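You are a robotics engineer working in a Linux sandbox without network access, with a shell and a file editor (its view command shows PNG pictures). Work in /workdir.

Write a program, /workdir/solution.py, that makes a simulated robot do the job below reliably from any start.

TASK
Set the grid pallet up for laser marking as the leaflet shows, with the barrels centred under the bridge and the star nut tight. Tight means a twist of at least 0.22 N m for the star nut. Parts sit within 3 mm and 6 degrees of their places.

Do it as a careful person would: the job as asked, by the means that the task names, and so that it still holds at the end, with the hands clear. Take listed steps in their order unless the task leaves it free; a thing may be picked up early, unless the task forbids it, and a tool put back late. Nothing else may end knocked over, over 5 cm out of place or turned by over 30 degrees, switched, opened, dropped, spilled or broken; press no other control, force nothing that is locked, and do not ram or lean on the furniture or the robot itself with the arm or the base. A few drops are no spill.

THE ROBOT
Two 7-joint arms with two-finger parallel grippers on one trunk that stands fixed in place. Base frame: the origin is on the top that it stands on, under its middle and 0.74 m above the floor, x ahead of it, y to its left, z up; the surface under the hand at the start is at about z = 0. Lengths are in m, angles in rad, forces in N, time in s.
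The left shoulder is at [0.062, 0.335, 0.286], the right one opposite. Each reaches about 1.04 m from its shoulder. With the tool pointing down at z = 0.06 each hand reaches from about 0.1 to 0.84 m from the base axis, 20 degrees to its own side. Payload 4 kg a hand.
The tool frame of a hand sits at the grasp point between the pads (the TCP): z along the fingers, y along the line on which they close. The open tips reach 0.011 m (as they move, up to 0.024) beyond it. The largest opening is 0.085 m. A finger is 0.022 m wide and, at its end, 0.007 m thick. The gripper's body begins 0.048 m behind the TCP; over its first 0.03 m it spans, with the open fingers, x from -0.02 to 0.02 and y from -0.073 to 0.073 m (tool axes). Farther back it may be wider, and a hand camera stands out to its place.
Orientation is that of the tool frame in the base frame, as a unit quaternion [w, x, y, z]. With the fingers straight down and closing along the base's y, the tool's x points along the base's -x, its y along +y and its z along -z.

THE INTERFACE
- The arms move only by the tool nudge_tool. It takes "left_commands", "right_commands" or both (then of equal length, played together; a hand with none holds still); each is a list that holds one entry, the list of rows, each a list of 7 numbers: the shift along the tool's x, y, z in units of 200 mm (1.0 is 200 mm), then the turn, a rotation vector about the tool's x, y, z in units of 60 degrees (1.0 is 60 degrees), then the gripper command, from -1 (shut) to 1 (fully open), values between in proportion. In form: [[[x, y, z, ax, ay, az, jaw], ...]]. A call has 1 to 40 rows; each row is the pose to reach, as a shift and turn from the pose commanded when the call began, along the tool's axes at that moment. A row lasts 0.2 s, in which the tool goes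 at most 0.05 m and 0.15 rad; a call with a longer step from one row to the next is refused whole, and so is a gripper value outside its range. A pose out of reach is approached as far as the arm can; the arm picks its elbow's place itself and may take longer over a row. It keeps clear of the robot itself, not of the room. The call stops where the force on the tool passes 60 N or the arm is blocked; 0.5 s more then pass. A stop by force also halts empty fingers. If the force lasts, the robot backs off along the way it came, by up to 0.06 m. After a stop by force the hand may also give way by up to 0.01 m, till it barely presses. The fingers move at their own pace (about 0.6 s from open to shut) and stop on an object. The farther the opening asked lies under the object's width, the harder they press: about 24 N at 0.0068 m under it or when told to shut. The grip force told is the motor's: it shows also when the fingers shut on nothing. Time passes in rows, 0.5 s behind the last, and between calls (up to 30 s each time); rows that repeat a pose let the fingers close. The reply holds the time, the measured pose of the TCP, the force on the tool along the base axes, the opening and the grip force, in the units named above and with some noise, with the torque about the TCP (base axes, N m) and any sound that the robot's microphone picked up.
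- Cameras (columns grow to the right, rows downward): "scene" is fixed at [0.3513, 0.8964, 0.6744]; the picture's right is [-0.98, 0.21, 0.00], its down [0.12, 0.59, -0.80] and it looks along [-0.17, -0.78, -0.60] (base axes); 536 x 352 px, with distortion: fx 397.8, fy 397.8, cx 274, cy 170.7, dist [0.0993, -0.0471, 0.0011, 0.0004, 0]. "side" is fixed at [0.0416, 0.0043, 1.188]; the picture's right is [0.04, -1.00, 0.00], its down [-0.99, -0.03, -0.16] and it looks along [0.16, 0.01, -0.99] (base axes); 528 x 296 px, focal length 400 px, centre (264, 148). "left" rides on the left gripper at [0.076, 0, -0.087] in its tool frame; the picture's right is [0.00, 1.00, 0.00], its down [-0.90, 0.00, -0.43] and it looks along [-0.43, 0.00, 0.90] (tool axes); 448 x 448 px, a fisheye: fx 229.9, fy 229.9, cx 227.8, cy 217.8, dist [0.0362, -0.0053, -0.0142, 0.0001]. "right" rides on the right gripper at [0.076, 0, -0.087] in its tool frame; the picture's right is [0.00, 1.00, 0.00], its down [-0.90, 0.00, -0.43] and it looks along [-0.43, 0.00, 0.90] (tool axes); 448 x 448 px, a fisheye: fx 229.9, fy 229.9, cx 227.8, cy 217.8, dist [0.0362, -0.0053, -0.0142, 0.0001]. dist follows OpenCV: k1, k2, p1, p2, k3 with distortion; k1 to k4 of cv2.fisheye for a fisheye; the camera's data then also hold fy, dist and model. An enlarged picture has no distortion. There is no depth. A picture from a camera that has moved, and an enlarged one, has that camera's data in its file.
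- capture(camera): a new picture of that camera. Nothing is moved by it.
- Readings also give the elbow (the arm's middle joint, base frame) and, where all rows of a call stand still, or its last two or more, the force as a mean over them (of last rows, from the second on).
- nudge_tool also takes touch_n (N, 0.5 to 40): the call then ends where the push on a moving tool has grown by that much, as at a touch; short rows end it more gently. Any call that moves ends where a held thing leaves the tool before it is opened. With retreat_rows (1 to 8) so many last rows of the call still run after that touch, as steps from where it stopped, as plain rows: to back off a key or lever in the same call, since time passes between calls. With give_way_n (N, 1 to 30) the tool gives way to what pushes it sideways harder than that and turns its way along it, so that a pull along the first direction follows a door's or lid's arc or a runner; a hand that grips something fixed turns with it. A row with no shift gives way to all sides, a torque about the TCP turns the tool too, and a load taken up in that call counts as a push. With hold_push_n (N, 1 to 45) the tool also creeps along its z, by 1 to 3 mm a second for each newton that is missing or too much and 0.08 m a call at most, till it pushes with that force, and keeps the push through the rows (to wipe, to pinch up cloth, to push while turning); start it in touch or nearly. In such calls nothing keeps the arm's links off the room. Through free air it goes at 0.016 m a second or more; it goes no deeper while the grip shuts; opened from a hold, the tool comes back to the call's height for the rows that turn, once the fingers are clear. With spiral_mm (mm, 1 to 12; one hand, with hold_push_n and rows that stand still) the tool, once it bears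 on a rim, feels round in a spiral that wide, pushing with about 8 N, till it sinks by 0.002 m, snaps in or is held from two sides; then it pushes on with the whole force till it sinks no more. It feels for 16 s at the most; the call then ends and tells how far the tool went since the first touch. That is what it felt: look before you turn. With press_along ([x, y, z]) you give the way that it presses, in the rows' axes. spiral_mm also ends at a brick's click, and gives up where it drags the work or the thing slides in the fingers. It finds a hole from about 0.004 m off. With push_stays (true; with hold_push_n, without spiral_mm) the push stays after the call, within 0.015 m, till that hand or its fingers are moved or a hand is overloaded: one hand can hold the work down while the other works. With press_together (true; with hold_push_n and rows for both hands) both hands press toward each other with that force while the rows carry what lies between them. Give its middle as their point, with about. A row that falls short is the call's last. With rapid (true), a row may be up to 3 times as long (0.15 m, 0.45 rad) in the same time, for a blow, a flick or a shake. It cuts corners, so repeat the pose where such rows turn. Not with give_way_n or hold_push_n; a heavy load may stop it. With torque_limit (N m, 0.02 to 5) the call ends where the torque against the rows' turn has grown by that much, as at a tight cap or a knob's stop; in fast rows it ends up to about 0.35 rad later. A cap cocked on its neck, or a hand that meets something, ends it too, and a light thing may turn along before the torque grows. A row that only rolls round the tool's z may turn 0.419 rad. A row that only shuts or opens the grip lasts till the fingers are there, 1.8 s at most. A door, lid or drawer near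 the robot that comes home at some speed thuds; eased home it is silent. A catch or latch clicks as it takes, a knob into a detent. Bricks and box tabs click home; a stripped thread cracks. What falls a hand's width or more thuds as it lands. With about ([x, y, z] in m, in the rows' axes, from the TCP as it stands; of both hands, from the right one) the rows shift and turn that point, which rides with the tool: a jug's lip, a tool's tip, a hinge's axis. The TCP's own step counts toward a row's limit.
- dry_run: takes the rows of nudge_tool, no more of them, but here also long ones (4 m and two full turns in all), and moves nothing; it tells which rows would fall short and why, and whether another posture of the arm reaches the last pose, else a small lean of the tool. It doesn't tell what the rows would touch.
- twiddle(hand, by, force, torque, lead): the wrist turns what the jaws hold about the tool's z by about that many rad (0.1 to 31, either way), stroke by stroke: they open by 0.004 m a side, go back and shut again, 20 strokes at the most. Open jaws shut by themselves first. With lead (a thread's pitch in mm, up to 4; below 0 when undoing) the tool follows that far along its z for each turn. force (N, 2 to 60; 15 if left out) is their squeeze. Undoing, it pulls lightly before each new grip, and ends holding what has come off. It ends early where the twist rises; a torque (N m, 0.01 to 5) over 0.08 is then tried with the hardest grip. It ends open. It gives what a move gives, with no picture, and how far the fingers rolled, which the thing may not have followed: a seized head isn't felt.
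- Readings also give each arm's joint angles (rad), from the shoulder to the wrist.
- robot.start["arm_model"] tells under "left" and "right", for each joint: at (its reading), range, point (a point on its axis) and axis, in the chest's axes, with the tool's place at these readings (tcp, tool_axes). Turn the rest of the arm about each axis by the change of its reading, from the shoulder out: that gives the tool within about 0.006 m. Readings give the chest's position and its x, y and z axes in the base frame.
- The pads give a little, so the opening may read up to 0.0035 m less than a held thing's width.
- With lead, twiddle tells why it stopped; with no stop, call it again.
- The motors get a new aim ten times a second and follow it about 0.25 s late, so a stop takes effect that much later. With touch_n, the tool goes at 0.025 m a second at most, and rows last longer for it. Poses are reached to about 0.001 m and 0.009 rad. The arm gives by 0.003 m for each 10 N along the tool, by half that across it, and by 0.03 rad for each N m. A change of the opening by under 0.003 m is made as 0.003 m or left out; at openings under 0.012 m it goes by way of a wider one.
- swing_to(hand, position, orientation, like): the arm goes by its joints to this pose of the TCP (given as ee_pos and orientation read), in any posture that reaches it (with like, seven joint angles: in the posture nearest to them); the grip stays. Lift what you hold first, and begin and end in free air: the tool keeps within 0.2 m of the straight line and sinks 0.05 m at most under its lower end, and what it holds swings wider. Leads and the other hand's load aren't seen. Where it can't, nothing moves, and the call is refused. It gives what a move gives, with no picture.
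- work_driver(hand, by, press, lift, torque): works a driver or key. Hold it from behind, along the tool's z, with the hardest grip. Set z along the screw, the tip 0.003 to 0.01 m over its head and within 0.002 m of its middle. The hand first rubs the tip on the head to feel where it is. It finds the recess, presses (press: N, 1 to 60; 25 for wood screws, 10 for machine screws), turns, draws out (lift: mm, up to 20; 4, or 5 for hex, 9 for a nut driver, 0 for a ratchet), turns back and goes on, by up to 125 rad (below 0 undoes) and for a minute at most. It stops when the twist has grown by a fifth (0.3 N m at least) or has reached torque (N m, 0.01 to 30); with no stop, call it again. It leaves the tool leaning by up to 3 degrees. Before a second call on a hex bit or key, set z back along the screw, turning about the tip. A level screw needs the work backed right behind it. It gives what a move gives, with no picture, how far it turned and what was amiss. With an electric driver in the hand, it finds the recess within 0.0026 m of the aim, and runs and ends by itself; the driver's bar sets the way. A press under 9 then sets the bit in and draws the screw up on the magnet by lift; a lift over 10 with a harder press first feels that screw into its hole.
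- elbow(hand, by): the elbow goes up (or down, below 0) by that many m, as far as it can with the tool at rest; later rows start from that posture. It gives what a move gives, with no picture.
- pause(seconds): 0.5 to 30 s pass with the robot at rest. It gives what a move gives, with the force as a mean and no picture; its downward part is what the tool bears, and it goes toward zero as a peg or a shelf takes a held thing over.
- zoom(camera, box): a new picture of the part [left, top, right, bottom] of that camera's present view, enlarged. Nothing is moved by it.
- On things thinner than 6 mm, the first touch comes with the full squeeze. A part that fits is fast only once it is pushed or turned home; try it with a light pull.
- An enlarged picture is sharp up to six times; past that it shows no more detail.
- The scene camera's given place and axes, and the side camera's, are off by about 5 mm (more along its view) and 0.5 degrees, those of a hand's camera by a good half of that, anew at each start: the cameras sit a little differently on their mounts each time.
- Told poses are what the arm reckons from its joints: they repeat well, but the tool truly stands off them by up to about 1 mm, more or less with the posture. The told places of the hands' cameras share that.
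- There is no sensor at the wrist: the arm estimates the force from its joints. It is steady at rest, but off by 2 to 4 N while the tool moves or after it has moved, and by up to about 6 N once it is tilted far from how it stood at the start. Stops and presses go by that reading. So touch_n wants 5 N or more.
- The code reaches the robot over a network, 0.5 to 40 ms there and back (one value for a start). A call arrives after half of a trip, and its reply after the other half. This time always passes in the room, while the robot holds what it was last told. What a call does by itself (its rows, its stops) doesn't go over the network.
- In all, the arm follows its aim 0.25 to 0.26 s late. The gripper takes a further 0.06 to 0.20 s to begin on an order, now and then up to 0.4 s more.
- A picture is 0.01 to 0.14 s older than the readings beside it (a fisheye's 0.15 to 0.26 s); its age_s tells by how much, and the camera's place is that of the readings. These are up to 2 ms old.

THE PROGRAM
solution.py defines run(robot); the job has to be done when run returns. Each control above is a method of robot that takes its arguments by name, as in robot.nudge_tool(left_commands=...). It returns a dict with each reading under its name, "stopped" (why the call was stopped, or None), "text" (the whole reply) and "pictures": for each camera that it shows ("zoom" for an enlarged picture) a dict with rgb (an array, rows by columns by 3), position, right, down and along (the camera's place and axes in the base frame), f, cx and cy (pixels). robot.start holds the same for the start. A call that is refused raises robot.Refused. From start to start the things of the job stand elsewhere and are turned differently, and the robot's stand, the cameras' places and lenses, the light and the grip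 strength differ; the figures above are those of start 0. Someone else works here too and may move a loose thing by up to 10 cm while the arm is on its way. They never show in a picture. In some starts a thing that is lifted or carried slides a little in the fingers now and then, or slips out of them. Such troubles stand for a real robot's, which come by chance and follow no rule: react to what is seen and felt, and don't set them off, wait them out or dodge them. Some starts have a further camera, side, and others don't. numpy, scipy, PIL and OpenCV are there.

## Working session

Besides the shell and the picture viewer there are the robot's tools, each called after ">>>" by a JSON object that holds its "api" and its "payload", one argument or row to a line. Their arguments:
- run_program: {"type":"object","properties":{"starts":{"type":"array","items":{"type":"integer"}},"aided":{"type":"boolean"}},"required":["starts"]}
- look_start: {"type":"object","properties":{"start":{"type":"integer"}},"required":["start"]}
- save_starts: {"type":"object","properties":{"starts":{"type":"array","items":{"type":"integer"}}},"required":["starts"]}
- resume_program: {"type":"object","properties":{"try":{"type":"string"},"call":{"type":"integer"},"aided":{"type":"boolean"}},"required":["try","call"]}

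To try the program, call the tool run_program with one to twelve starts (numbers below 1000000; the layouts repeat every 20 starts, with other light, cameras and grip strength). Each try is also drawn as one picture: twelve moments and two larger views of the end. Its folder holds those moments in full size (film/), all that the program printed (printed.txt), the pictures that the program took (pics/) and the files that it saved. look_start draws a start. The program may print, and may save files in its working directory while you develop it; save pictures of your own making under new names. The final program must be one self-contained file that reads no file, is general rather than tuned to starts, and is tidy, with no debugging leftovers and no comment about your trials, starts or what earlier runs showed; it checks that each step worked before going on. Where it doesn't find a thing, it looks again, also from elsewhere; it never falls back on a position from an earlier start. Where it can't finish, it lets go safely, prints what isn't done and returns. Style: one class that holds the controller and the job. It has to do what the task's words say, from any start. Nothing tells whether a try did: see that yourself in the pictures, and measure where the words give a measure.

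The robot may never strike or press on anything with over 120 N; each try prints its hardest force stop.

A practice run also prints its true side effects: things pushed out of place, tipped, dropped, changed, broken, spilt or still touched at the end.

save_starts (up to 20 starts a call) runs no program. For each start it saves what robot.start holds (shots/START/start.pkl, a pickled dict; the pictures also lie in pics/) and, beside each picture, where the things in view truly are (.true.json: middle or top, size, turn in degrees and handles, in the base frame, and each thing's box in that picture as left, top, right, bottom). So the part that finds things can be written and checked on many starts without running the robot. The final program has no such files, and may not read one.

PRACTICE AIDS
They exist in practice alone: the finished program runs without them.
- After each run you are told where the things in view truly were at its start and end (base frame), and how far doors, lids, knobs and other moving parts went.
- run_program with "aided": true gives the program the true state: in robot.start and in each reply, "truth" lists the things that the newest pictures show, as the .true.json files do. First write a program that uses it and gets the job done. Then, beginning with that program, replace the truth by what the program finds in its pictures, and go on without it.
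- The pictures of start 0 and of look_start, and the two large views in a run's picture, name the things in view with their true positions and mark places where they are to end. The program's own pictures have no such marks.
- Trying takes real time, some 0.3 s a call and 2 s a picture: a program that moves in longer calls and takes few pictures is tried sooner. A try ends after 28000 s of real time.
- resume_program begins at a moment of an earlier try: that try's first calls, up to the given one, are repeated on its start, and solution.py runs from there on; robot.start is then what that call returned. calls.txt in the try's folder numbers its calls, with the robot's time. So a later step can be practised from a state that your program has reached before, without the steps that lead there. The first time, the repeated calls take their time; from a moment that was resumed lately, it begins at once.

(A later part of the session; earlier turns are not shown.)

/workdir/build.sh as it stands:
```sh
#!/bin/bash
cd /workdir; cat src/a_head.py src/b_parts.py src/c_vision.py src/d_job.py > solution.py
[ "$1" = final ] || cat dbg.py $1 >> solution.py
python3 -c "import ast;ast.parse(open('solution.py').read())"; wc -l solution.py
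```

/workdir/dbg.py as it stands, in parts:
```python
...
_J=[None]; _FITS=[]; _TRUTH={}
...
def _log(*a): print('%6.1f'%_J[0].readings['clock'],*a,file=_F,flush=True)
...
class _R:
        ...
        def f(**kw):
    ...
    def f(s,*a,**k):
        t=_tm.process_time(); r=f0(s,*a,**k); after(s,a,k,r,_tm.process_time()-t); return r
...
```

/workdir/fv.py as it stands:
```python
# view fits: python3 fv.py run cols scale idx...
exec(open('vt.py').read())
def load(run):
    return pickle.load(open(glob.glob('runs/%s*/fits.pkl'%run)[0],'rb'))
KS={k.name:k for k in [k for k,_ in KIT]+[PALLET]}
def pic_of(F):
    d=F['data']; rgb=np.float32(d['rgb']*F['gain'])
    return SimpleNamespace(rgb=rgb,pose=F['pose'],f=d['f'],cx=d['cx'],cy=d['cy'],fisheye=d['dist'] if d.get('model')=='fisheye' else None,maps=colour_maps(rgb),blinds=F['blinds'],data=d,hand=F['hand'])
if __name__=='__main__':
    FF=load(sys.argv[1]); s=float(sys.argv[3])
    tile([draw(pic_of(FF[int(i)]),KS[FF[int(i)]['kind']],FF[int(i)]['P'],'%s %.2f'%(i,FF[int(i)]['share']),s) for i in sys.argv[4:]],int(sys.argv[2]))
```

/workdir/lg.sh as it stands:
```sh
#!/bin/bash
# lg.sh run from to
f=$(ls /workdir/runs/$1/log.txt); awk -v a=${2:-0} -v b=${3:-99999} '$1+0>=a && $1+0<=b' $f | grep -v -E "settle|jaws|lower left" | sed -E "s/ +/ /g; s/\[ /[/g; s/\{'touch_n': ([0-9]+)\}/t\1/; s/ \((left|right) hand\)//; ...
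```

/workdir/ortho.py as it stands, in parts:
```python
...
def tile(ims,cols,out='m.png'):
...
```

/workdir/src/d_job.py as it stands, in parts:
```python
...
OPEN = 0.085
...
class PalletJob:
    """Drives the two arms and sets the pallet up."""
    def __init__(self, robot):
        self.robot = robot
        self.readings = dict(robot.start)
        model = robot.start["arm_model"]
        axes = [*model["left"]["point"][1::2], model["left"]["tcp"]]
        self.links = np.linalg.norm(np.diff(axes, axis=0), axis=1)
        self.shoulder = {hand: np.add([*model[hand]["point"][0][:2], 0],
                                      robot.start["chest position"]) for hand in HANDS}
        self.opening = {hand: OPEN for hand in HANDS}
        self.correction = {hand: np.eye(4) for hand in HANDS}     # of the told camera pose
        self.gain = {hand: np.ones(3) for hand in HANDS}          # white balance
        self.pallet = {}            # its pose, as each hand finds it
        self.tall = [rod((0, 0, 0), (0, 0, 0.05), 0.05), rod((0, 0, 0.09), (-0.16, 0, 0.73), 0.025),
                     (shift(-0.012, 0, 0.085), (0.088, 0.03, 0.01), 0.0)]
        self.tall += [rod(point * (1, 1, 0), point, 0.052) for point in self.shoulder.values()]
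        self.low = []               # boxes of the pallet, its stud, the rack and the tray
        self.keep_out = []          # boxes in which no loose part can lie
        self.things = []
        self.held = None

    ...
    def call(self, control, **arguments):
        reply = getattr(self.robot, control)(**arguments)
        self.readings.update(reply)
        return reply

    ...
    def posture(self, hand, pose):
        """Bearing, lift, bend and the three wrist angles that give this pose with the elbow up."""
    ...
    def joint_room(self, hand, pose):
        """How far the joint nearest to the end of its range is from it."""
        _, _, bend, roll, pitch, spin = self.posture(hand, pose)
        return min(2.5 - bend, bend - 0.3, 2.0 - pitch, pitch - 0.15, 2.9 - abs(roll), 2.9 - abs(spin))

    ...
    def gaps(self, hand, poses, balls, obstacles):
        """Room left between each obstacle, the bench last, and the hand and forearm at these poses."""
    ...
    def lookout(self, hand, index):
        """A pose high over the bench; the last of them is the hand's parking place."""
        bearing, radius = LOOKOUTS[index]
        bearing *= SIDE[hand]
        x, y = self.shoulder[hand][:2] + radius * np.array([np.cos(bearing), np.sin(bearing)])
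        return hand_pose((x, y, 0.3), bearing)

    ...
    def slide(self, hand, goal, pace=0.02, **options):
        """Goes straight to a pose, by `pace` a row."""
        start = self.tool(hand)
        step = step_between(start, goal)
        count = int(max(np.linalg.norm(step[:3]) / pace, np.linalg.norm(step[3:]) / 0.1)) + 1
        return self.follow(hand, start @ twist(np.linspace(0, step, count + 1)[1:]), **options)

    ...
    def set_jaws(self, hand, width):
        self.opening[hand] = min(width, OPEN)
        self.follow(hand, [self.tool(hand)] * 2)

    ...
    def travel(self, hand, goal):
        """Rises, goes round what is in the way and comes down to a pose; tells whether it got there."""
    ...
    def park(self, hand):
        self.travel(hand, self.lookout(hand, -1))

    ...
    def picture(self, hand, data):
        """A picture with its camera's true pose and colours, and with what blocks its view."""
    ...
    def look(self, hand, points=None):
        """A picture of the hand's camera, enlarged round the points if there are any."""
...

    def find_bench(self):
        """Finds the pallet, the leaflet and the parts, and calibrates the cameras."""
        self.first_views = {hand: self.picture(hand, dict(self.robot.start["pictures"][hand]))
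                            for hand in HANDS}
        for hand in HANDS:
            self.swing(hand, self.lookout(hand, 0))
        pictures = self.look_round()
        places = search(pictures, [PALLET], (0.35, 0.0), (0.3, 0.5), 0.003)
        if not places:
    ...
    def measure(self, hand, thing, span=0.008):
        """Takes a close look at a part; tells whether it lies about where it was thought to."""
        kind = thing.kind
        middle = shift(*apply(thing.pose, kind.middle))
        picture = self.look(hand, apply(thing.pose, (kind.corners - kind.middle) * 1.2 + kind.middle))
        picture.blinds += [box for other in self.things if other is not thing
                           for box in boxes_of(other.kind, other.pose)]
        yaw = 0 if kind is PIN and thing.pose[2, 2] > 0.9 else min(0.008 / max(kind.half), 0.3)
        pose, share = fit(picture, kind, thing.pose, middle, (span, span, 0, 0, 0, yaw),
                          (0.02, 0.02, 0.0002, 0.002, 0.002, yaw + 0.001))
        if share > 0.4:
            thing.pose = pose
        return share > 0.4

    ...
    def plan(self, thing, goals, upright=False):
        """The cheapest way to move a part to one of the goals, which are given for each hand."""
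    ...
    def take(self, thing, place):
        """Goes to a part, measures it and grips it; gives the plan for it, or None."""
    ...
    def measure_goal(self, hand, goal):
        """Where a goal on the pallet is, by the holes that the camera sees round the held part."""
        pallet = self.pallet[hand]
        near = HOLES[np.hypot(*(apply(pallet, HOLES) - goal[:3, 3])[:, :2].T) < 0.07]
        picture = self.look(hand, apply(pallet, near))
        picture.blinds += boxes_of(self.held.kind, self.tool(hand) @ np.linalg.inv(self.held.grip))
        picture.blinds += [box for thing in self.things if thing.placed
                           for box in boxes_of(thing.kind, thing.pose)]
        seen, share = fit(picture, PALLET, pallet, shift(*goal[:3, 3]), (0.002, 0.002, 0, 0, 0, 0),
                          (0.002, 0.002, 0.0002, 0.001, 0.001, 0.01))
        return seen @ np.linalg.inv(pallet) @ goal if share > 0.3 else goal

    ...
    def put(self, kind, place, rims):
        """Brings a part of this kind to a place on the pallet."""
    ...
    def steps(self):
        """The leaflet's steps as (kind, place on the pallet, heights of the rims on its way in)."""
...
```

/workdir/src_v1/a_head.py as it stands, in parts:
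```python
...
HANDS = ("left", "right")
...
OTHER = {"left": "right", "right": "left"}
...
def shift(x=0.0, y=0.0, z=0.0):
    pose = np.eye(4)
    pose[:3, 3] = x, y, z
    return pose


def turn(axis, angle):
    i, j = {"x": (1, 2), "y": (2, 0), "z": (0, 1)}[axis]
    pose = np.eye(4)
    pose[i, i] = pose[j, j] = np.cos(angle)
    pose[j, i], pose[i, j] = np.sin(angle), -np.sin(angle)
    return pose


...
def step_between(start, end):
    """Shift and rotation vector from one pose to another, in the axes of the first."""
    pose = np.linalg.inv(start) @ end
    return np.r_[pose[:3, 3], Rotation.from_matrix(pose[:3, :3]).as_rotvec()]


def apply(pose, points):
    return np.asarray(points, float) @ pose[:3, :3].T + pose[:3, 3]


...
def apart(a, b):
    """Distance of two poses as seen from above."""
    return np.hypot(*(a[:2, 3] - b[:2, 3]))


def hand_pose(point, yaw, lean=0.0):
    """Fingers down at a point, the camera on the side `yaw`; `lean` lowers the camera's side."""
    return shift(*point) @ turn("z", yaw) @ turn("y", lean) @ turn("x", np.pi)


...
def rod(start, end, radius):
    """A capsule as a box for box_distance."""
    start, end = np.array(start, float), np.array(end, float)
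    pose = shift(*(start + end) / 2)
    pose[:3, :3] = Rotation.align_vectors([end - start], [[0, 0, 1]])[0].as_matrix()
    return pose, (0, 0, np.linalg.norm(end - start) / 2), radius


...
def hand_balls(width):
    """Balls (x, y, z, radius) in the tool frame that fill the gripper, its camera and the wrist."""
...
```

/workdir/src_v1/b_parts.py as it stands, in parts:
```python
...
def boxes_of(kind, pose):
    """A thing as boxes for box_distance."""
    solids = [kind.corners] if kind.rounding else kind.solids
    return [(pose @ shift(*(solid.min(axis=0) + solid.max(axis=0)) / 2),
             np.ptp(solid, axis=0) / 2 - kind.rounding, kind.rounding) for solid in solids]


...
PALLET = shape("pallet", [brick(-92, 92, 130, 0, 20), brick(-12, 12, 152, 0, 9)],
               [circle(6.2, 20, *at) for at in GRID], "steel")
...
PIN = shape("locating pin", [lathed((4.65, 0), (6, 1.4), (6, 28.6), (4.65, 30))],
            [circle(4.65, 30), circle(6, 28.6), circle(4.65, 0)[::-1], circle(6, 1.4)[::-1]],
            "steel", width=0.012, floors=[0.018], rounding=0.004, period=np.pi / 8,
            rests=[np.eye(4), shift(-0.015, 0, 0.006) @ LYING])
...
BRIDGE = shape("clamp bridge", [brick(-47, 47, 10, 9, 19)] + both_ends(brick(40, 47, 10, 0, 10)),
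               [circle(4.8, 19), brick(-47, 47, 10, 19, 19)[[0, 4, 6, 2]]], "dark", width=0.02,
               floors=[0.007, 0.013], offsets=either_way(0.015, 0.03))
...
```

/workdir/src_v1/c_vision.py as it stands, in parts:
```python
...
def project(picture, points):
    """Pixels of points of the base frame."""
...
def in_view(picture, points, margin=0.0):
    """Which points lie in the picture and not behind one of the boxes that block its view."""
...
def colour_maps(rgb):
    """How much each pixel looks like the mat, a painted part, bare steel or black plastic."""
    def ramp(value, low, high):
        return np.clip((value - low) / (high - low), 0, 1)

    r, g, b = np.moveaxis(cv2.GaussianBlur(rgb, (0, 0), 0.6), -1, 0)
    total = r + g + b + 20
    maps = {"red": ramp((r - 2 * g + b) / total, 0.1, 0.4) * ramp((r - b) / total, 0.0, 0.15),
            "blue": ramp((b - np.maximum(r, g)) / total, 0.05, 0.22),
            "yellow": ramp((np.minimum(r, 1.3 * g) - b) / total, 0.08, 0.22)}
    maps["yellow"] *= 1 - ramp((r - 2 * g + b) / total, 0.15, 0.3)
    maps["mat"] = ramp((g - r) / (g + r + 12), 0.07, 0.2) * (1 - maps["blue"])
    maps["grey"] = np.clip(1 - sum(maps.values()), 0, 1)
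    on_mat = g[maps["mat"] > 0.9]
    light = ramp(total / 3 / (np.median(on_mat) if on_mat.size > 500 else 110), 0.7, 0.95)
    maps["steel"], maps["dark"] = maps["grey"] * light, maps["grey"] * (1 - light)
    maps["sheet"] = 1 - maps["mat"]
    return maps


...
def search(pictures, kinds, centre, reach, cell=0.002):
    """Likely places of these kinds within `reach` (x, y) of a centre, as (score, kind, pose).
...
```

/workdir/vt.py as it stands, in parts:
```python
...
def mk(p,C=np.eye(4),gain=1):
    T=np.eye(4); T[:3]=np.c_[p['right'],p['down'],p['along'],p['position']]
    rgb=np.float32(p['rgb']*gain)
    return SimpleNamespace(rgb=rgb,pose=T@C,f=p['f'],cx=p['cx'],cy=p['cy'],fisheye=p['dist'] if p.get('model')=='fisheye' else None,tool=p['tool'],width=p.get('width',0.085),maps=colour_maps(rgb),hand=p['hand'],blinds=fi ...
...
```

```bash
cd /workdir && for s in 6 7 9; do echo "== $s"; ./lg.sh 016_start$s 0 9999 170 | grep -v -E "pallet share|t8 ->" | grep -E "parts|LOST|truth|TRAVEL|PUT|left the" ; done; ./lg.sh 016_start7 200 9999 170 | tail -22; for s in 2 4 8; do grep -E "LOST|TRAVEL|nudge_tool" runs/016_start$s/log.txt | cut -c1-200; done
```

```text
== 6
 101.7 parts bl[446 259 14] ne[198 503 13] ta[290 -204 15] nu[390 -380 12] ba[290 -348 18] ba[290 -296 18] br[458 -204 9] pi[186 163 15] pi[344 235 15] pi[262 137 15] pi[
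 151.4 PUT locating pin cpu 1
 179.4 PUT locating pin cpu 2
 213.6 PUT locating pin cpu 2
 224.7 LOST locating pin not held tool [64.4 432.4 106.2]
 227.4 parts bl[446 259 14] ne[198 503 13] ta[290 -204 15] nu[390 -380 12] ba[290 -348 18] ba[290 -296 18] br[458 -204 9] pi[74 393 15]
 227.4 truth [([91, 254, 15], 105.0, 0), ([390, 70, 23], 78.0, 0), ([390, -50, 23], 97.0, 0), ([310, 30, 23], 10.0, 0)]
 231.2 LOST locating pin not held tool [91.1 432.1 105.2]
 233.9 parts bl[446 259 14] ne[198 503 13] ta[290 -204 15] nu[390 -380 12] ba[290 -348 18] ba[290 -296 18] br[458 -204 9] pi[86 389 15]
 233.9 truth [([91, 254, 15], 105.0, 0), ([390, 70, 23], 78.0, 0), ([390, -50, 23], 97.0, 0), ([310, 30, 23], 10.0, 0)]
 237.2 LOST locating pin not held tool [102.6 428.5 105.2]
 239.9 parts bl[446 259 14] ne[198 503 13] ta[290 -204 15] nu[390 -380 12] ba[290 -348 18] ba[290 -296 18] br[458 -204 9] pi[88 389 15]
 239.9 truth [([91, 254, 15], 105.0, 0), ([390, 70, 23], 78.0, 0), ([390, -50, 23], 97.0, 0), ([310, 30, 23], 10.0, 0)]
 243.1 LOST locating pin not held tool [104.5 428.3 105.9]
 245.8 parts bl[446 259 14] ne[198 503 13] ta[290 -204 15] nu[390 -380 12] ba[290 -348 18] ba[290 -296 18] br[458 -204 9] pi[86 391 15]
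 245.8 truth [([91, 254, 15], 105.0, 0), ([390, 70, 23], 78.0, 0), ([390, -50, 23], 97.0, 0), ([310, 30, 23], 10.0, 0)]
 249.0 LOST locating pin not held tool [102.9 429.9 105.2]
 251.7 parts bl[446 259 14] ne[198 503 13] ta[290 -204 15] nu[390 -380 12] ba[290 -348 18] ba[290 -296 18] br[458 -204 9] pi[84 391 15]
 251.7 truth [([91, 254, 15], 105.0, 0), ([390, 70, 23], 78.0, 0), ([390, -50, 23], 97.0, 0), ([310, 30, 23], 10.0, 0)]
 254.9 LOST locating pin not held tool [101. 429.5 105.1]
 257.6 parts bl[446 259 14] ne[198 503 13] ta[290 -204 15] nu[390 -380 12] ba[290 -348 18] ba[290 -296 18] br[458 -204 9] pi[86 391 15]
 257.6 truth [([91, 254, 15], 105.0, 0), ([390, 70, 23], 78.0, 0), ([390, -50, 23], 97.0, 0), ([310, 30, 23], 10.0, 0)]
 260.8 LOST locating pin not held tool [102.9 429.7 106.2]
 263.5 parts bl[446 259 14] ne[198 503 13] ta[290 -204 15] nu[390 -380 12] ba[290 -348 18] ba[290 -296 18] br[458 -204 9] pi[86 391 15]
 263.5 truth [([91, 254, 15], 105.0, 0), ([390, 70, 23], 78.0, 0), ([390, -50, 23], 97.0, 0), ([310, 30, 23], 10.0, 0)]
 266.7 LOST locating pin not held tool [103.5 430.1 105.6]
 269.4 parts bl[446 259 14] ne[198 503 13] ta[290 -204 15] nu[390 -380 12] ba[290 -348 18] ba[290 -296 18] br[458 -204 9] pi[86 391 15]
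 269.4 truth [([91, 254, 15], 105.0, 0), ([390, 70, 23], 78.0, 0), ([390, -50, 23], 97.0, 0), ([310, 30, 23], 10.0, 0)]
== 7
 100.1 parts bl[555 307 14] ne[391 319 13] ta[287 -252 15] nu[177 -262 12] ba[287 -344 18] ba[287 -396 18] br[453 -430 9] pi[307 173 15] pi[335 265 15] pi[259 151 15] pi[
 146.6 PUT locating pin cpu 2
 177.5 PUT locating pin cpu 2
 206.1 PUT locating pin cpu 1
 258.4 LOST locating pin not held tool [295.1 92.8 115.1]
 261.0 parts bl[555 307 14] ne[391 319 13] ta[287 -252 15] nu[177 -262 12] ba[287 -344 18] ba[287 -396 18] br[453 -430 9] pi[468 110 6]L
 261.0 truth [([390, 20, 23], 131.0, 0), ([310, 60, 23], -55.0, 0), ([390, -100, 23], 95.0, 0), ([310, -20, 23], -157.0, 0)]
 276.3 LOST locating pin not held tool [468.1 161.2 87.4]
 279.2 parts bl[555 307 14] ne[391 319 13] ta[287 -252 15] nu[177 -262 12] ba[287 -344 18] ba[287 -396 18] br[453 -430 9] pi[382 147 15]
 279.2 truth [([390, 20, 23], 131.0, 0), ([310, 60, 23], -55.0, 0), ([390, -100, 23], 95.0, 0), ([310, -20, 23], -157.0, 0)]
 283.2 LOST locating pin not held tool [382.4 147.1 117.1]
 285.8 parts bl[555 307 14] ne[391 319 13] ta[287 -252 15] nu[177 -262 12] ba[287 -344 18] ba[287 -396 18] br[453 -430 9] pi[370 139 15]
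 285.8 truth [([390, 20, 23], 131.0, 0), ([310, 60, 23], -55.0, 0), ([390, -100, 23], 95.0, 0), ([310, -20, 23], -157.0, 0)]
 290.6 LOST locating pin not held tool [375.5 152.8 117.2]
 293.2 parts bl[555 307 14] ne[391 319 13] ta[287 -252 15] nu[177 -262 12] ba[287 -344 18] ba[287 -396 18] br[453 -430 9] pi[516 117 15]
 293.2 truth [([390, 20, 23], 131.0, 0), ([310, 60, 23], -55.0, 0), ([390, -100, 23], 95.0, 0), ([310, -20, 23], -157.0, 0)]
 309.1 LOST locating pin not held tool [517.8 116.7 117.6]
 311.7 parts bl[555 307 14] ne[391 319 13] ta[287 -252 15] nu[177 -262 12] ba[287 -344 18] ba[287 -396 18] br[453 -430 9] pi[374 145 15]
 311.7 truth [([390, 20, 23], 131.0, 0), ([310, 60, 23], -55.0, 0), ([390, -100, 23], 95.0, 0), ([310, -20, 23], -157.0, 0)]
 316.5 LOST locating pin not held tool [374.1 146. 117. ]
 319.1 parts bl[555 307 14] ne[391 319 13] ta[287 -252 15] nu[177 -262 12] ba[287 -344 18] ba[287 -396 18] br[453 -430 9] pi[522 159 15]
 319.1 truth [([390, 20, 23], 131.0, 0), ([310, 60, 23], -55.0, 0), ([390, -100, 23], 95.0, 0), ([310, -20, 23], -157.0, 0)]
 323.9 LOST locating pin not held tool [521.8 159.5 118.1]
 326.6 parts bl[555 307 14] ne[391 319 13] ta[287 -252 15] nu[177 -262 12] ba[287 -344 18] ba[287 -396 18] br[453 -430 9] pi[372 149 15]
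 326.6 truth [([390, 20, 23], 131.0, 0), ([310, 60, 23], -55.0, 0), ([390, -100, 23], 95.0, 0), ([310, -20, 23], -157.0, 0)]
 331.1 LOST locating pin not held tool [372.2 149.7 116.5]
 333.7 parts bl[555 307 14] ne[391 319 13] ta[287 -252 15] nu[177 -262 12] ba[287 -344 18] ba[287 -396 18] br[453 -430 9] pi[522 159 15]
 333.7 truth [([390, 20, 23], 131.0, 0), ([310, 60, 23], -55.0, 0), ([390, -100, 23], 95.0, 0), ([310, -20, 23], -157.0, 0)]
== 9
 102.5 parts bl[390 393 14] ne[354 215 13] ta[288 -254 15] nu[150 -136 12] ba[288 -398 18] ba[288 -346 18] br[346 -146 9] pi[216 231 15] pi[220 117 15] pi[96 197 15] pi[1
 147.2 PUT locating pin cpu 1
 177.9 PUT locating pin cpu 2
 206.4 PUT locating pin cpu 1
 273.6 LOST locating pin not held tool [294.6 95. 111.2]
 276.3 parts bl[390 393 14] ne[354 215 13] ta[288 -254 15] nu[150 -136 12] ba[288 -398 18] ba[288 -346 18] br[346 -146 9] pi[451 179 15]
 276.3 truth [([310, 60, 23], 81.0, 0), ([390, -100, 23], 50.0, 0), ([390, 20, 23], 78.0, 0), ([310, -20, 23], -71.0, 0)]
 281.1 LOST locating pin not held tool [450.9 179.5 116.8]
 283.8 parts bl[390 393 14] ne[354 215 13] ta[288 -254 15] nu[150 -136 12] ba[288 -398 18] ba[288 -346 18] br[346 -146 9]
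 283.8 truth [([310, 60, 23], 81.0, 0), ([390, -100, 23], 50.0, 0), ([390, 20, 23], 78.0, 0), ([310, -20, 23], -71.0, 0)]
 327.6 parts bl[390 393 14] ne[354 215 13] ta[288 -254 15] nu[150 -136 12] ba[288 -398 18] ba[288 -346 18] br[346 -146 9] pi[76 -272 15]
 338.4 LOST locating pin not held tool [93.6 -233.9 105.5]
 341.1 parts bl[390 393 14] ne[354 215 13] ta[288 -254 15] nu[150 -136 12] ba[288 -398 18] ba[288 -346 18] br[346 -146 9] pi[256 -330 15]
 341.1 truth [([310, 60, 23], 81.0, 0), ([390, -100, 23], 50.0, 0), ([390, 20, 23], 78.0, 0), ([310, -20, 23], -71.0, 0)]
 348.2 LOST locating pin not held tool [256.5 -329.7 117.4]
 350.9 parts bl[390 393 14] ne[354 215 13] ta[288 -254 15] nu[150 -136 12] ba[288 -398 18] ba[288 -346 18] br[346 -146 9]
 350.9 truth [([310, 60, 23], 81.0, 0), ([390, -100, 23], 50.0, 0), ([390, 20, 23], 78.0, 0), ([310, -20, 23], -71.0, 0)]
 388.3 parts bl[390 393 14] ne[354 215 13] ta[288 -254 15] nu[150 -136 12] ba[288 -398 18] ba[288 -346 18] br[346 -146 9] pi[78 -272 15]
 399.1 LOST locating pin not held tool [92.4 -233.1 106.5]
 402.5 parts bl[390 393 14] ne[354 215 13] ta[288 -254 15] nu[150 -136 12] ba[288 -398 18] ba[288 -346 18] br[346 -146 9] pi[256 -380 15]
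 402.5 truth [([310, 60, 23], 81.0, 0), ([390, -100, 23], 50.0, 0), ([390, 20, 23], 78.0, 0), ([310, -20, 23], -71.0, 0)]
 414.4 LOST locating pin not held tool [264.6 -401.2 116.6]
 417.1 parts bl[390 393 14] ne[354 215 13] ta[288 -254 15] nu[150 -136 12] ba[288 -398 18] ba[288 -346 18] br[346 -146 9]
 417.1 truth [([310, 60, 23], 81.0, 0), ([390, -100, 23], 50.0, 0), ([390, 20, 23], 78.0, 0), ([310, -20, 23], -71.0, 0)]
 293.2 parts bl[555 307 14] ne[391 319 13] ta[287 -252 15] nu[177 -262 12] ba[287 -344 18] ba[287 -396 18] br[453 -430 9] pi[516 117 15]
 293.2 truth [([390, 20, 23], 131.0, 0), ([310, 60, 23], -55.0, 0), ([390, -100, 23], 95.0, 0), ([310, -20, 23], -157.0, 0)]
 293.2 plan locating pin cost 1.6 right lean -0.00 open 32 grip [0. 0. 42.] q7 -2.0 -0.2
 309.1 fit#31 ng pin share 0.15 step [2. 3. -0. -0. 0. -0.] [518.2 120.6 15. ] yaw -90.0 tilt 0.0| true [390. 20. 23.] yaw 131.0 tilt 0
 309.1 LOST locating pin not held tool [517.8 116.7 117.6]
 311.7 parts bl[555 307 14] ne[391 319 13] ta[287 -252 15] nu[177 -262 12] ba[287 -344 18] ba[287 -396 18] br[453 -430 9] pi[374 145 15]
 311.7 truth [([390, 20, 23], 131.0, 0), ([310, 60, 23], -55.0, 0), ([390, -100, 23], 95.0, 0), ([310, -20, 23], -157.0, 0)]
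 311.7 plan locating pin cost 0.8 right lean -0.00 open 32 grip [0. 0. 42.] q7 -0.6 -0.2
 316.5 fit#32 ng pin share 0.25 step [0.4 0.1 0. 0. -0.3 0. ] [374.6 145.6 15. ] yaw -90.0 tilt 0.0| true [310. 60. 23.] yaw -55.0 tilt 0
 316.5 LOST locating pin not held tool [374.1 146. 117. ]
 319.1 parts bl[555 307 14] ne[391 319 13] ta[287 -252 15] nu[177 -262 12] ba[287 -344 18] ba[287 -396 18] br[453 -430 9] pi[522 159 15]
 319.1 truth [([390, 20, 23], 131.0, 0), ([310, 60, 23], -55.0, 0), ([390, -100, 23], 95.0, 0), ([310, -20, 23], -157.0, 0)]
 319.1 plan locating pin cost 0.7 right lean -0.00 open 32 grip [0. 0. 42.] q7 -1.9 -0.2
 323.9 fit#33 ng pin share 0.14 step [3.5 -0.7 0. -0. 0. 0. ] [525.7 158.8 15. ] yaw -90.0 tilt 0.0| true [390. 20. 23.] yaw 131.0 tilt 0
 323.9 LOST locating pin not held tool [521.8 159.5 118.1]
 326.6 parts bl[555 307 14] ne[391 319 13] ta[287 -252 15] nu[177 -262 12] ba[287 -344 18] ba[287 -396 18] br[453 -430 9] pi[372 149 15]
 326.6 truth [([390, 20, 23], 131.0, 0), ([310, 60, 23], -55.0, 0), ([390, -100, 23], 95.0, 0), ([310, -20, 23], -157.0, 0)]
 326.6 plan locating pin cost 0.5 right lean -0.00 open 32 grip [0. 0. 42.] q7 -0.6 -0.2
 331.1 fit#34 ng pin share 0.22 step [2.3 -3.7 -0. 0. -0.1 0. ] [374.5 145.9 15. ] yaw -90.0 tilt 0.0| true [310. 60. 23.] yaw -55.0 tilt 0
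 331.1 LOST locating pin not held tool [372.2 149.7 116.5]
 333.7 parts bl[555 307 14] ne[391 319 13] ta[287 -252 15] nu[177 -262 12] ba[287 -344 18] ba[287 -396 18] br[453 -430 9] pi[522 159 15]
 333.7 truth [([390, 20, 23], 131.0, 0), ([310, 60, 23], -55.0, 0), ([390, -100, 23], 95.0, 0), ([310, -20, 23], -157.0, 0)]
 212.6   TRAVEL right True [-0.5  0.2 -0.5  2.  -1.9 -0.1] elbow off 0.24
 312.9   TRAVEL right True [ 0.1 -0.8 -0.6  3.8 -3.5  5.2] elbow off 0.22
 453.5   TRAVEL right True [ 0.6 -1.  -0.2  2.2 -0.6 -2.1] elbow off 0.24
 473.4   TRAVEL right True [-0.1 -1.2  0.5 -4.1  1.8  6. ] elbow off 0.33
 488.2   TRAVEL right True [-0.9 -0.3  0.2  3.4 -1.6  2.6] elbow off 0.23
```

```bash
cd /workdir && ./lg.sh 016_start7 205 262 190; ./lg.sh 016_start9 205 275 190
```

```text
 206.1 fit#22 ng pin share 0.63 step [-0.2 -0.8 0.1 0. 0.2 -0. ] [309.7 -19.7 23.4] yaw -135.2 tilt 0.0| true [310. -20. 23.] yaw -157.0 tilt 0
 206.1 PUT locating pin cpu 1
 206.1 plan locating pin cost 2.8 right lean 0.40 open 32 grip [2.7 6.5 44.4] q7 1.5 -0.1
 211.6 fit#23 ng pin share 0.82 step [-2. -1.5 0.1 -0.4 0.1 -0. ] [135.9 353.6 15.1] yaw -90.0 tilt 0.0| true [137. 354. 15.] yaw 156.0 tilt 0
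 211.6 plan locating pin cost 2.8 right lean 0.60 open 32 grip [3.9 9.4 44. ] q7 1.3 -0.5
 222.7 nudge t8 -> [146.5 349.7 43.6] F [3.0, 1.8, 0.9] w 31.7 
 227.1 fit#24 ng pin share 0.49 step [-1.4 0.8 0.1 -1.4 0.1 -0.2] [135. 354.6 15. ] yaw -89.8 tilt 0.2| true [138. 354. 15.] yaw 156.0 tilt 1
 234.6 fit#25 ng pin share 0.39 step [0.8 -0.5 -1.2 -1.1 -33.7 -0.1] [309.6 62.1 54.5] yaw 44.8 tilt 1.7| true [309. 63. 55.] yaw -69.0 tilt 1
 235.7 fit#26 pallet share 0.86 step [0.8 0.3 0.7 -1.2 -1.3 -0.3] 
 237.6 nudge t6 -> row 7: TOUCH [305.4 72.6 63.9] F [-1.2, 0.3, 1.1] w 12.2 
 239.5 nudge_tool [304.7 70.9 48. ] F [-0.4, -0.6, 2.1] w 11.5 stopped in row 2: it sank and bears again, or is held from two [('he first touch', [-0.0005, -0.0017, -0.0157])]
 253.2 nudge t6 -> [304.8 70.9 48. ] F [-0.9, -1.0, 1.6] w 11.5 
 258.4 fit#27 ng pin share 0.31 step [-0.2 -0.5 0. 0. -0.3 -0. ] [309.9 60.1 23.7] yaw 44.8 tilt 0.1| true [310. 60. 23.] yaw -55.0 tilt 0
 258.4 LOST locating pin not held tool [295.1 92.8 115.1]
 261.0 parts bl[555 307 14] ne[391 319 13] ta[287 -252 15] nu[177 -262 12] ba[287 -344 18] ba[287 -396 18] br[453 -430 9] pi[468 110 6]L
 261.0 truth [([390, 20, 23], 131.0, 0), ([310, 60, 23], -55.0, 0), ([390, -100, 23], 95.0, 0), ([310, -20, 23], -157.0, 0)]
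 261.0 plan locating pin cost 40.8 left lean -0.80 open 18 grip [-19.4 0. -5.9] q7 2.8 -0.4
 261.0 plan locating pin cost 37.7 left lean 0.80 open 18 grip [-19.4 0. -5.9] q7 -0.3 2.7
 206.4 fit#22 ng pin share 0.63 step [-0.2 -0.5 0.1 -0.1 0.1 0. ] [308.7 -19. 23.4] yaw -44.5 tilt 0.0| true [310. -20. 23.] yaw -71.0 tilt 0
 206.4 PUT locating pin cpu 1
 206.4 plan locating pin cost 3.0 right lean 0.60 open 32 grip [3.9 9.4 44. ] q7 1.3 -0.5
 212.4 fit#23 ng pin share 0.77 step [-0. 0.8 0.2 0.3 -0.4 0. ] [136.9 352.5 15.2] yaw -90.0 tilt 0.0| true [140. 352. 15.] yaw -58.0 tilt 0
 212.4 plan locating pin cost 2.7 right lean 0.60 open 32 grip [3.9 9.4 44. ] q7 1.3 -0.5
 216.4 nudge t8 -> [146.4 348.5 44.2] F [1.5, -0.5, -0.9] w 31.4 
 220.7 fit#24 ng pin share 0.56 step [-1.7 -0.6 0.1 1.5 0.4 0.3] [135.6 352.6 15.6] yaw -89.8 tilt 0.2| true [140. 352. 16.] yaw -58.0 tilt 1
 228.1 fit#25 ng pin share 0.45 step [1.1 0.2 -0.9 0.6 -48.3 0.2] [308.1 62.4 54.1] yaw 45.8 tilt 2.6| true [308. 63. 55.] yaw 78.0 tilt 1
 229.3 fit#26 pallet share 0.83 step [1.4 0.7 0.5 -1. -0.4 -0.3] 
 233.3 nudge t6 -> row 7: TOUCH [304.5 72.9 63.7] F [-1.0, 0.2, 2.2] w 11.5 
 235.2 nudge_tool [306.1 72.8 59.6] F [-3.0, 2.0, 7.3] w 11.8 [('he first touch', [0.0015, -0.0002, -0.0042])]
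 252.3 nudge t6 -> row 4: TOUCH [306.4 71.5 59.6] F [0.0, 0.5, 0.5] w 11.5 
 256.3 fit#27 ng pin share 0.52 step [0.4 -0.1 4.4 -0.2 -56.6 0.1] [310.7 61.2 60.3] yaw 45.6 tilt 3.3| true [311. 61. 60.] yaw 81.0 tilt 6
 257.5 fit#28 pallet share 0.83 step [1.3 0.6 0.5 -1. -0.3 -1.1] 
 260.9 nudge t6 -> row 7: TOUCH [304.4 73. 59. ] F [-0.4, 1.1, 1.8] w 11.8 
 262.7 nudge_tool [305.1 70.1 46.8] F [-0.7, 0.2, 2.3] w 11.5 stopped in row 2: it sank and bears again, or is held from two [('he first touch', [0.0007, -0.0029, -0.0121])]
 267.8 nudge t6 -> row 3: TOUCH [305. 70.2 46.7] F [-0.6, 0.8, 2.0] w 11.5 
 273.6 fit#29 ng pin share 0.33 step [-0.6 0.2 0. -0.1 0. 0. ] [308.8 61.8 23.5] yaw 45.5 tilt 0.1| true [310. 60. 23.] yaw 81.0 tilt 0
 273.6 LOST locating pin not held tool [294.6 95. 111.2]
```

```bash
cd /workdir && python3 fv.py 016_start7 4 0.62 23 24 25 27 && cp m.png m1.png; ./lg.sh 016_start6 0 110 400 | grep parts; ls runs/016_start6/pics | grep png | head -20
```

```text
 101.7 parts bl[446 259 14] ne[198 503 13] ta[290 -204 15] nu[390 -380 12] ba[290 -348 18] ba[290 -296 18] br[458 -204 9] pi[186 163 15] pi[344 235 15] pi[262 137 15] pi[64 391 15]
000_left.png
000_right.png
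000_scene.png
000_side.png
007_left.png
011_left.png
014_left.png
018_left.png
021_right.png
025_right.png
028_right.png
032_right.png
036_zoom.png
040_zoom.png
044_zoom.png
048_zoom.png
054_zoom.png
058_zoom.png
062_zoom.png
065_zoom.png
```

View /workdir/m1.png

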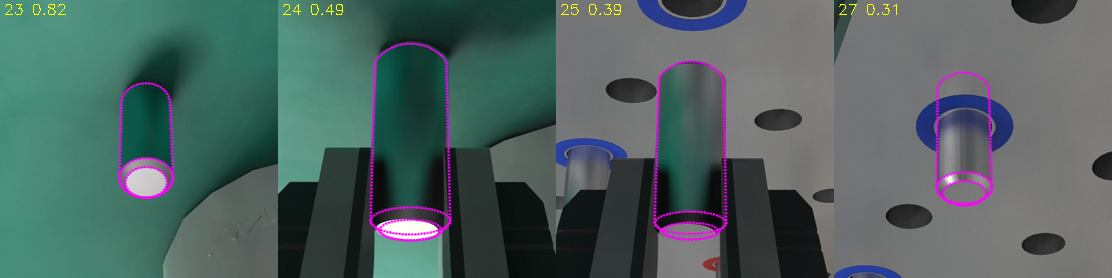

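```bash
cd /workdir && cat runs/016_start6/pics/007_left.json; cat > ld.py <<'EOF'
exec(open('vt.py').read())
import json
def ldpic(f,width=0.085,tall=True):
    d=json.load(open(f.replace('.png','.json'))); d=d.get('camera',d) if isinstance(d.get('camera'),dict) else d
    d['rgb']=np.array(Image.open(f).convert('RGB'))
    T=np.eye(4); T[:3]=np.c_[d['right'],d['down'],d['along'],d['position']]
    C=np.eye(4); C[:3]=np.c_[[0,1,0],[-.902,0,-.432],[-.432,0,.902],[.076,0,-.087]]
    d['tool']=T@np.linalg.inv(C); d['hand']='left' if 'left' in f else 'right'; d['width']=width
    p=mk(d)
    if tall: p.blinds+=[rod((0,0,0),(0,0,.05),.05),rod((0,0,.09),(-.16,0,.73),.025),(shift(-.012,0,.085),(.088,.03,.01),0.)]+[rod((.062,y,0),(.062,y,.286),.052) for y in (.335,-.335)]
    return p
EOF
python3 - <<'EOF'
exec(open('/workdir/ld.py').read())
fs=sorted(glob.glob('runs/016_start6/pics/0[0-3]*_left.png')+glob.glob('runs/016_start6/pics/0[0-3]*_right.png'))[2:]
P=[ldpic(f) for f in fs]
for s,k,p in search(P,[PIN],(0.33,0.05),(0.33,0.58))[:16]: print('%.2f'%s,apply(p,k.middle)*1e3,p[2,2]>0.9)
ims=[]
for p in P:
    q=project(p,np.array([.091,.254,.015])); v=in_view(p,np.array([[.091,.254,.03]]),0.004)[0]; print(q,v)
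    im=cv2.getRectSubPix(np.uint8(p.rgb),(70,70),tuple(np.clip(q,0,447).astype(float))); ims.append(cv2.resize(im,None,fx=3,fy=3,interpolation=cv2.INTER_CUBIC))
tile(ims[:4],4)
EOF
```

```text
{"position": [0.4968, 0.3314, 0.3867], "right": [0.0021, -1.0, 0.0047], "down": [-0.9055, 0.0001, 0.4244], "along": [-0.4244, -0.0052, -0.9055], "f": 229.9, "cx": 227.8, "cy": 217.8, "fy": 229.9, "dist": [0.0362, -0.0053, -0.0142, 0.0001], "model": "fisheye", "age_s": 0.216}0.68 [186. 164.  15.] True
0.67 [344. 234.  15.] True
0.57 [ 270. -348.   15.] True
0.56 [262. 138.  15.] True
0.56 [ 264. -350.    6.] False
0.49 [524. 216.   6.] False
0.46 [ 526. -178.    6.] False
0.45 [ 268. -294.   15.] True
0.45 [286. -68.   6.] False
0.45 [ 522. -108.    6.] False
0.44 [458. -68.   6.] False
0.43 [ 306. -350.    6.] False
0.42 [ 520. -106.   15.] True
0.42 [458. 164.   6.] False
0.41 [ 324. -350.   15.] True
0.40 [  54. -274.   15.] True
[259.83 307.58] True
[247.61 312.94] True
[229.63 270.73] True
[254.06 312.32] False
[ 33.28 286.67] False
[ 25.75 203.87] True
[100.58  32.19] True
[150.97 382.4 ] False
```

View /workdir/m.png

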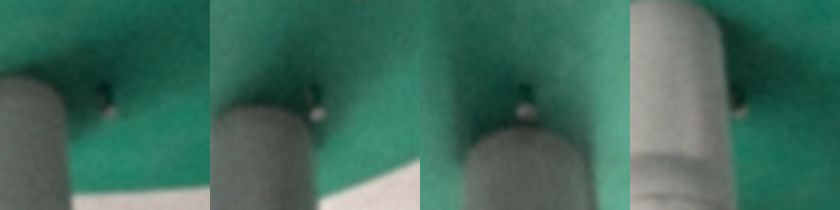

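```bash
cd /workdir && cat > ed.py <<'EOF'
class Ed:
    def __init__(s,f): s.f=f; s.s=open(f).read()
    def rep(s,a,b,cnt=1):
        assert s.s.count(a)==cnt,(a,s.s.count(a)); s.s=s.s.replace(a,b)
    def between(s,a,b,new):
        assert s.s.count(a)==1,(a,s.s.count(a))
        i=s.s.index(a); j=s.s.index(b,i); s.s=s.s[:i]+new+s.s[j:]
    def save(s): open(s.f,'w').write(s.s)
EOF
python3 - <<'EOF'
from ed import Ed
e=Ed('src/d_job.py')
e.rep('''    def find_bench(self):''','''    def look_about(self, point, height, points=None):
        """Pictures of one place from three sides, taken from as near to it as a hand gets."""
        options = []
        for hand in HANDS:
            x, y = point[:2] - self.shoulder[hand][:2]
            bearing, obstacles = np.arctan2(y, x), self.obstacles(hand)
            for radius in np.arange(0.3, 0.75, 0.02):
                above = apply(turn("z", bearing), (radius, 0, height)) + self.shoulder[hand] * (1, 1, 0)
                poses = [hand_pose(above, bearing + yaw) for yaw in (-1.9, 0.0, 1.9)]
                room = min(self.gaps(hand, poses, hand_balls(OPEN), obstacles).min() - 0.005,
                           min(self.joint_room(hand, pose) for pose in poses))
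                options.append((abs(radius - np.hypot(x, y)) + 0.05 * radius + 100 * max(-room, 0),
                                hand, poses))
        _, hand, poses = min(options, key=lambda option: option[0])
        self.opening[hand] = OPEN
        if self.posture(hand, self.tool(hand))[5] * self.posture(hand, poses[0])[5] < 0:
            poses.reverse()
        pictures = []
        for pose in poses:
            self.travel(hand, pose)
            pictures.append(self.look(hand, points))
        return pictures

    def find_bench(self):''')
e.rep('''        self.keep_out = []          # boxes in which no loose part can lie''','''        self.keep_out = [rod(point * (1, 1, 0), point, 0.064)      # where no loose part can lie
                         for point in self.shoulder.values()]''')
e.rep('''(0.002, 0.002, 0.0002, 0.001, 0.001, 0.01))
        return seen''','''(0.002, 0.002, 0.001, 0.003, 0.003, 0.01))
        return seen''')
e.rep('''        picture.blinds += [box for other in self.things if other is not thing
                           for box in boxes_of(other.kind, other.pose)]''','''        picture.blinds += [box for other in self.things if other is not thing
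                           for box in boxes_of(other.kind, other.pose)]
        picture.blinds += boxes_of(PALLET, shift(z=-0.002) @ self.pallet[hand])''')
e.save()
e=Ed('src/c_vision.py')
e.rep('''    on_mat = g[maps["mat"] > 0.9]
    light = ramp(total / 3 / (np.median(on_mat) if on_mat.size > 500 else 110), 0.7, 0.95)
''','''    on_mat = np.float32(maps["mat"] > 0.9)
    usual = np.median(g[on_mat > 0]) if on_mat.sum() > 500 else 110
    nearby = ((cv2.GaussianBlur(g * on_mat, (0, 0), 7) + 0.05 * usual)
              / (cv2.GaussianBlur(on_mat, (0, 0), 7) + 0.05))
    light = ramp(total / 3 / nearby, 0.7, 0.95)
''')
e.save()
EOF
python3 - <<'EOF'
exec(open('/workdir/ld.py').read())
for run,yc in (('016_start6',.05),('016_start7',0),('016_start9',0),('016_start2',-.05),('016_start4',-.1),('016_start8',.1)):
    fs=sorted(glob.glob('runs/%s/pics/0[0-3]*_left.png'%run)+glob.glob('runs/%s/pics/0[0-3]*_right.png'%run))[2:10]
    P=[ldpic(f) for f in fs]
    print(run,' '.join('%.2f%s%s'%(s,np.int32(apply(p,k.middle)*1e3)[:2],'' if p[2,2]>0.9 else 'L') for s,k,p in search(P,[PIN],(0.33,yc),(0.33,0.58))[:10]))
    print('   ',' '.join('%.2f%s'%(s,np.int32(apply(p,k.middle)*1e3)[:2]) for s,k,p in search(P,[BRIDGE],(0.33,yc),(0.33,0.58))[:4]),' '.join('%.2f%s'%(s,np.int32(apply(p,k.middle)*1e3)[:2]) for s,k,p in search(P,[PALLET],(0.35,0),(0.3,0.5),0.003)[:2]))
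EOF
cat > x_drop.py <<'EOF'
def run(robot):
    j=PalletJob(_R(robot)); _J[0]=j; D=[]
    seed=int(abs(robot.start['left_ee_pos'][0])*1e4); rng=np.random.default_rng(seed)
    try:
        j.find_bench(); steps=j.steps()
        m=[0,1,4,6,7,9][seed%6]; _log('M',m)
        for i,(kind,place,rims) in enumerate(steps):
            if i<m: j.put(kind,place,rims); continue
            loose=[t for t in j.things if t.kind is kind and not t.placed]
            if not loose: continue
            thing=loose[0]; plan=j.take(thing,place)
            if plan is None: continue
            hand=plan.hand
            j.slide(hand,shift(z=0.02)@j.tool(hand),0.008)
            goal=shift(z=max(rims,default=.005)+0.02)@plan.goal@thing.grip
            f0=j.follow; dist=rng.choice([0,0.03,0.06,0.1,0.2])
            def f(hand,poses,**o):
                k=next(i for i,p in enumerate(poses) if apart(p,goal)<=dist+1e-4)
                tool=j.tool(hand); poses=poses[:k+3][-40:] if k+3<=40 else None
                if poses is None: return f0(hand,[tool])
                rows=[[*(step_between(tool,p)/np.repeat([.2,np.pi/3],3)).tolist(),-1 if i<k-1 else 1] for i,p in enumerate(poses)]
                j.call('nudge_tool',**{hand+'_commands':[rows]}); return False
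            if apart(j.tool(j.held and OTHER[hand]),j.lookout(OTHER[hand],-1))>0.02: j.park(OTHER[hand])
            j.follow=f; j.travel(hand,goal); j.follow=f0
            j.set_jaws(hand,OPEN); at=j.tool(hand)[:3,3]; j.held=None; j.things=[t for t in j.things if t is not thing]
            P=j.look_about(at,0.16); tr=[t for t in _TRUTH['t'] if t['name']==kind.name]
            old=[apply(t.pose,t.kind.middle) for t in j.things if t.kind is kind]+[d['true']['centre'] for d in D if d['kind']==kind.name]
            tr=[t for t in tr if all(np.linalg.norm(np.array(t['centre'])-o)>0.008 for o in old)]
            if not tr: _log('DROP',kind.name,'not seen'); continue
            t=min(tr,key=lambda t:np.linalg.norm(t['centre']-at)); c=np.array(t['centre'])
            _log('DROP',kind.name,dist,'from',at*1e3,'to',(c-j.pallet[hand][:3,3])*1e3,'moved %.0f'%(np.hypot(*(c-at)[:2])*1e3),t['yaw'],t['tilt'])
            r=np.linalg.norm(kind.half)+0.01
            Z=j.look_about(c,0.13,c+np.array(list(itertools.product((-r,r),(-r,r),(0,)))))
            pk=lambda p:dict(data=p.data,pose=p.pose,gain=j.gain[p.hand],blinds=p.blinds,hand=p.hand)
            D.append(dict(kind=kind.name,at=at,true=t,all=_TRUTH['t'],wide=[pk(p) for p in P],zoom=[pk(p) for p in Z],pallet=j.pallet[P[0].hand],things=[(x.kind.name,x.pose,x.placed) for x in j.things]))
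    except Exception:
        import traceback; traceback.print_exc(file=_sys.stdout)
    _pk.dump(D,open('drops.pkl','wb'))
EOF
./build.sh x_drop.py; python3 - <<'EOF'
import pickle
for i in range(20):
    s=pickle.load(open('/workdir/shots/%d/start.pkl'%i,'rb')); print(i,[0,1,4,6,7,9][int(abs(s['left_ee_pos'][0])*1e4)%6],end='; ')
EOF
```

```text
016_start6 0.71[346 234] 0.69[186 164] 0.60[264 138] 0.58[ 270 -347] 0.58[ 266 -351]L 0.49[ 306 -351]L 0.49[524 216]L 0.49[ 268 -293] 0.49[458 -67]L 0.47[ 526 -177]L
    0.65[ 460 -203] 0.50[264 354] 0.49[ 294 -317] 0.48[264 378] 0.67[371  49] 0.52[371  10]
016_start7 0.72[ 260 -339] 0.72[336 266] 0.71[ 262 -391] 0.64[ 260 -395]L 0.61[ 318 -395] 0.60[136 356] 0.55[310 176] 0.50[260 154] 0.46[542 150]L 0.45[ 454 -231]L
    0.75[ 454 -427] 0.56[262 308] 0.52[ 280 -367] 0.51[262 266] 0.59[371   1] 0.44[371  40]
016_start9 0.79[222 118] 0.78[218 232] 0.75[138 354] 0.73[ 260 -399] 0.71[ 98 198] 0.70[ 260 -347] 0.56[ 318 -399] 0.51[484 266]L 0.49[282 122] 0.48[ 282 -119]
    0.75[ 346 -145] 0.53[258 306] 0.53[258 266] 0.49[ 280 -373] 0.64[368   1] 0.49[368 -37]
016_start2 0.80[102  42] 0.75[260 318] 0.72[ 632 -594] 0.59[160 282] 0.58[426  20] 0.52[ 468 -273]L 0.51[322  96]L 0.50[244  76]L 0.49[ 408 -167]L 0.49[482 122]L
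    0.72[ 356 -515] 0.51[214 214] 0.51[ 270 -341] 0.48[214 194] 0.70[323 -49] 0.54[323 -10]
016_start4 0.77[200  62] 0.74[272  56] 0.73[420 112] 0.68[420 148] 0.63[ 320 -501] 0.61[ 264 -447] 0.60[ 264 -501] 0.53[368  46]L 0.51[ 320 -447] 0.49[284  26]
    0.83[ 492 -355] 0.56[ 280 -473] 0.56[ 304 -473] 0.54[260 164] 0.63[ 368 -100] 0.48[ 368 -139]
016_start8 0.75[384 330] 0.63[410 278] 0.51[462 214]L 0.50[522 222]L 0.48[ 64 396] 0.47[ 504 -169]L 0.47[ 266 -295]L 0.47[294 224]L 0.46[462 -11]L 0.46[ 502 -105]L
    0.67[234 -27] 0.57[268 432] 0.54[268 364] 0.54[268 408] 0.61[374  97] 0.46[374 136]
1214 solution.py
0 4; 1 7; 2 7; 3 7; 4 4; 5 7; 6 4; 7 6; 8 6; 9 4; 10 6; 11 9; 12 4; 13 4; 14 9; 15 7; 16 0; 17 7; 18 6; 19 4; 
```

```bash
cd /workdir && python3 - <<'EOF'
exec(open('/workdir/ld.py').read())
run='016_start6'
fs=sorted(glob.glob('runs/%s/pics/0[0-3]*_left.png'%run))[1:5]
ims=[]
for p in [ldpic(f) for f in fs][:3]:
    q=project(p,np.array([.091,.254,.03])); x,y=np.int32(np.round(q)); print(q, p.rgb[y,x], p.rgb[y,x+12],[ (k,round(float(m[y,x]),2)) for k,m in p.maps.items()])
    print(np.int32(p.maps['steel'][y-5:y+6,x-5:x+6]*9.9))
for s,k,p in search([ldpic(f) for f in fs],[PIN],(0.091,0.254),(0.05,0.05))[:4]: print(s,apply(p,k.middle))
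EOF
```

```text
[260.55 312.31] [ 70. 107.  93.] [ 46. 123. 100.] [('red', 0.0), ('blue', 0.0), ('yellow', 0.0), ('mat', 1.0), ('grey', 0.0), ('steel', 0.0), ('dark', 0.0), ('sheet', 0.0)]
[[0 0 0 0 0 0 0 0 0 0 0]
 [0 0 0 0 0 0 1 0 0 0 0]
 [0 0 0 0 2 7 7 3 0 0 0]
 [0 0 0 1 6 9 7 3 0 0 0]
 [0 0 0 0 4 6 4 0 0 0 0]
 [0 0 0 0 0 0 0 0 0 0 0]
 [0 0 0 0 0 0 0 0 0 0 0]
 [0 0 0 0 0 0 0 0 0 0 0]
 [0 0 0 0 0 0 0 0 0 0 0]
 [0 0 0 0 0 0 0 0 0 0 0]
 [0 0 0 0 0 0 0 0 0 0 0]]
[248.01 317.69] [69. 87. 78.] [ 59. 121. 100.] [('red', 0.0), ('blue', 0.0), ('yellow', 0.0), ('mat', 0.32), ('grey', 0.68), ('steel', 0.68), ('dark', 0.0), ('sheet', 0.68)]
[[0 0 0 0 0 0 0 0 0 0 0]
 [0 0 0 0 3 8 6 3 0 0 0]
 [0 0 0 3 9 9 9 8 3 0 0]
 [0 0 0 8 9 9 9 9 3 0 0]
 [0 0 0 6 9 9 9 7 1 0 0]
 [3 0 0 1 5 6 5 1 0 0 0]
 [5 1 0 0 0 0 0 0 0 0 0]
 [7 3 0 0 0 0 0 0 0 0 0]
 [7 4 1 0 0 0 0 0 0 0 0]
 [6 6 2 0 0 0 0 0 0 0 0]
 [5 5 3 0 0 0 0 0 0 0 0]]
[229.68 275.38] [55. 62. 57.] [41. 82. 70.] [('red', 0.0), ('blue', 0.0), ('yellow', 0.0), ('mat', 0.0), ('grey', 1.0), ('steel', 0.86), ('dark', 0.14), ('sheet', 1.0)]
[[0 0 0 0 0 0 0 0 0 0 0]
 [0 0 0 4 7 7 5 0 0 0 0]
 [0 0 2 8 9 9 9 6 1 0 0]
 [0 0 4 9 9 9 9 9 4 0 0]
 [0 0 4 9 9 9 9 9 5 0 0]
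 [0 0 0 4 8 8 8 6 2 0 0]
 [0 0 0 0 0 0 0 0 0 0 0]
 [0 0 0 0 0 0 0 0 0 0 0]
 [0 1 1 1 1 0 0 0 0 0 0]
 [8 9 9 7 6 6 5 3 2 1 1]
 [9 9 9 9 9 9 9 8 8 7 7]]
0.5882160164424577 [0.09 0.25 0.01]
0.40033642654911855 [0.1  0.28 0.01]
```

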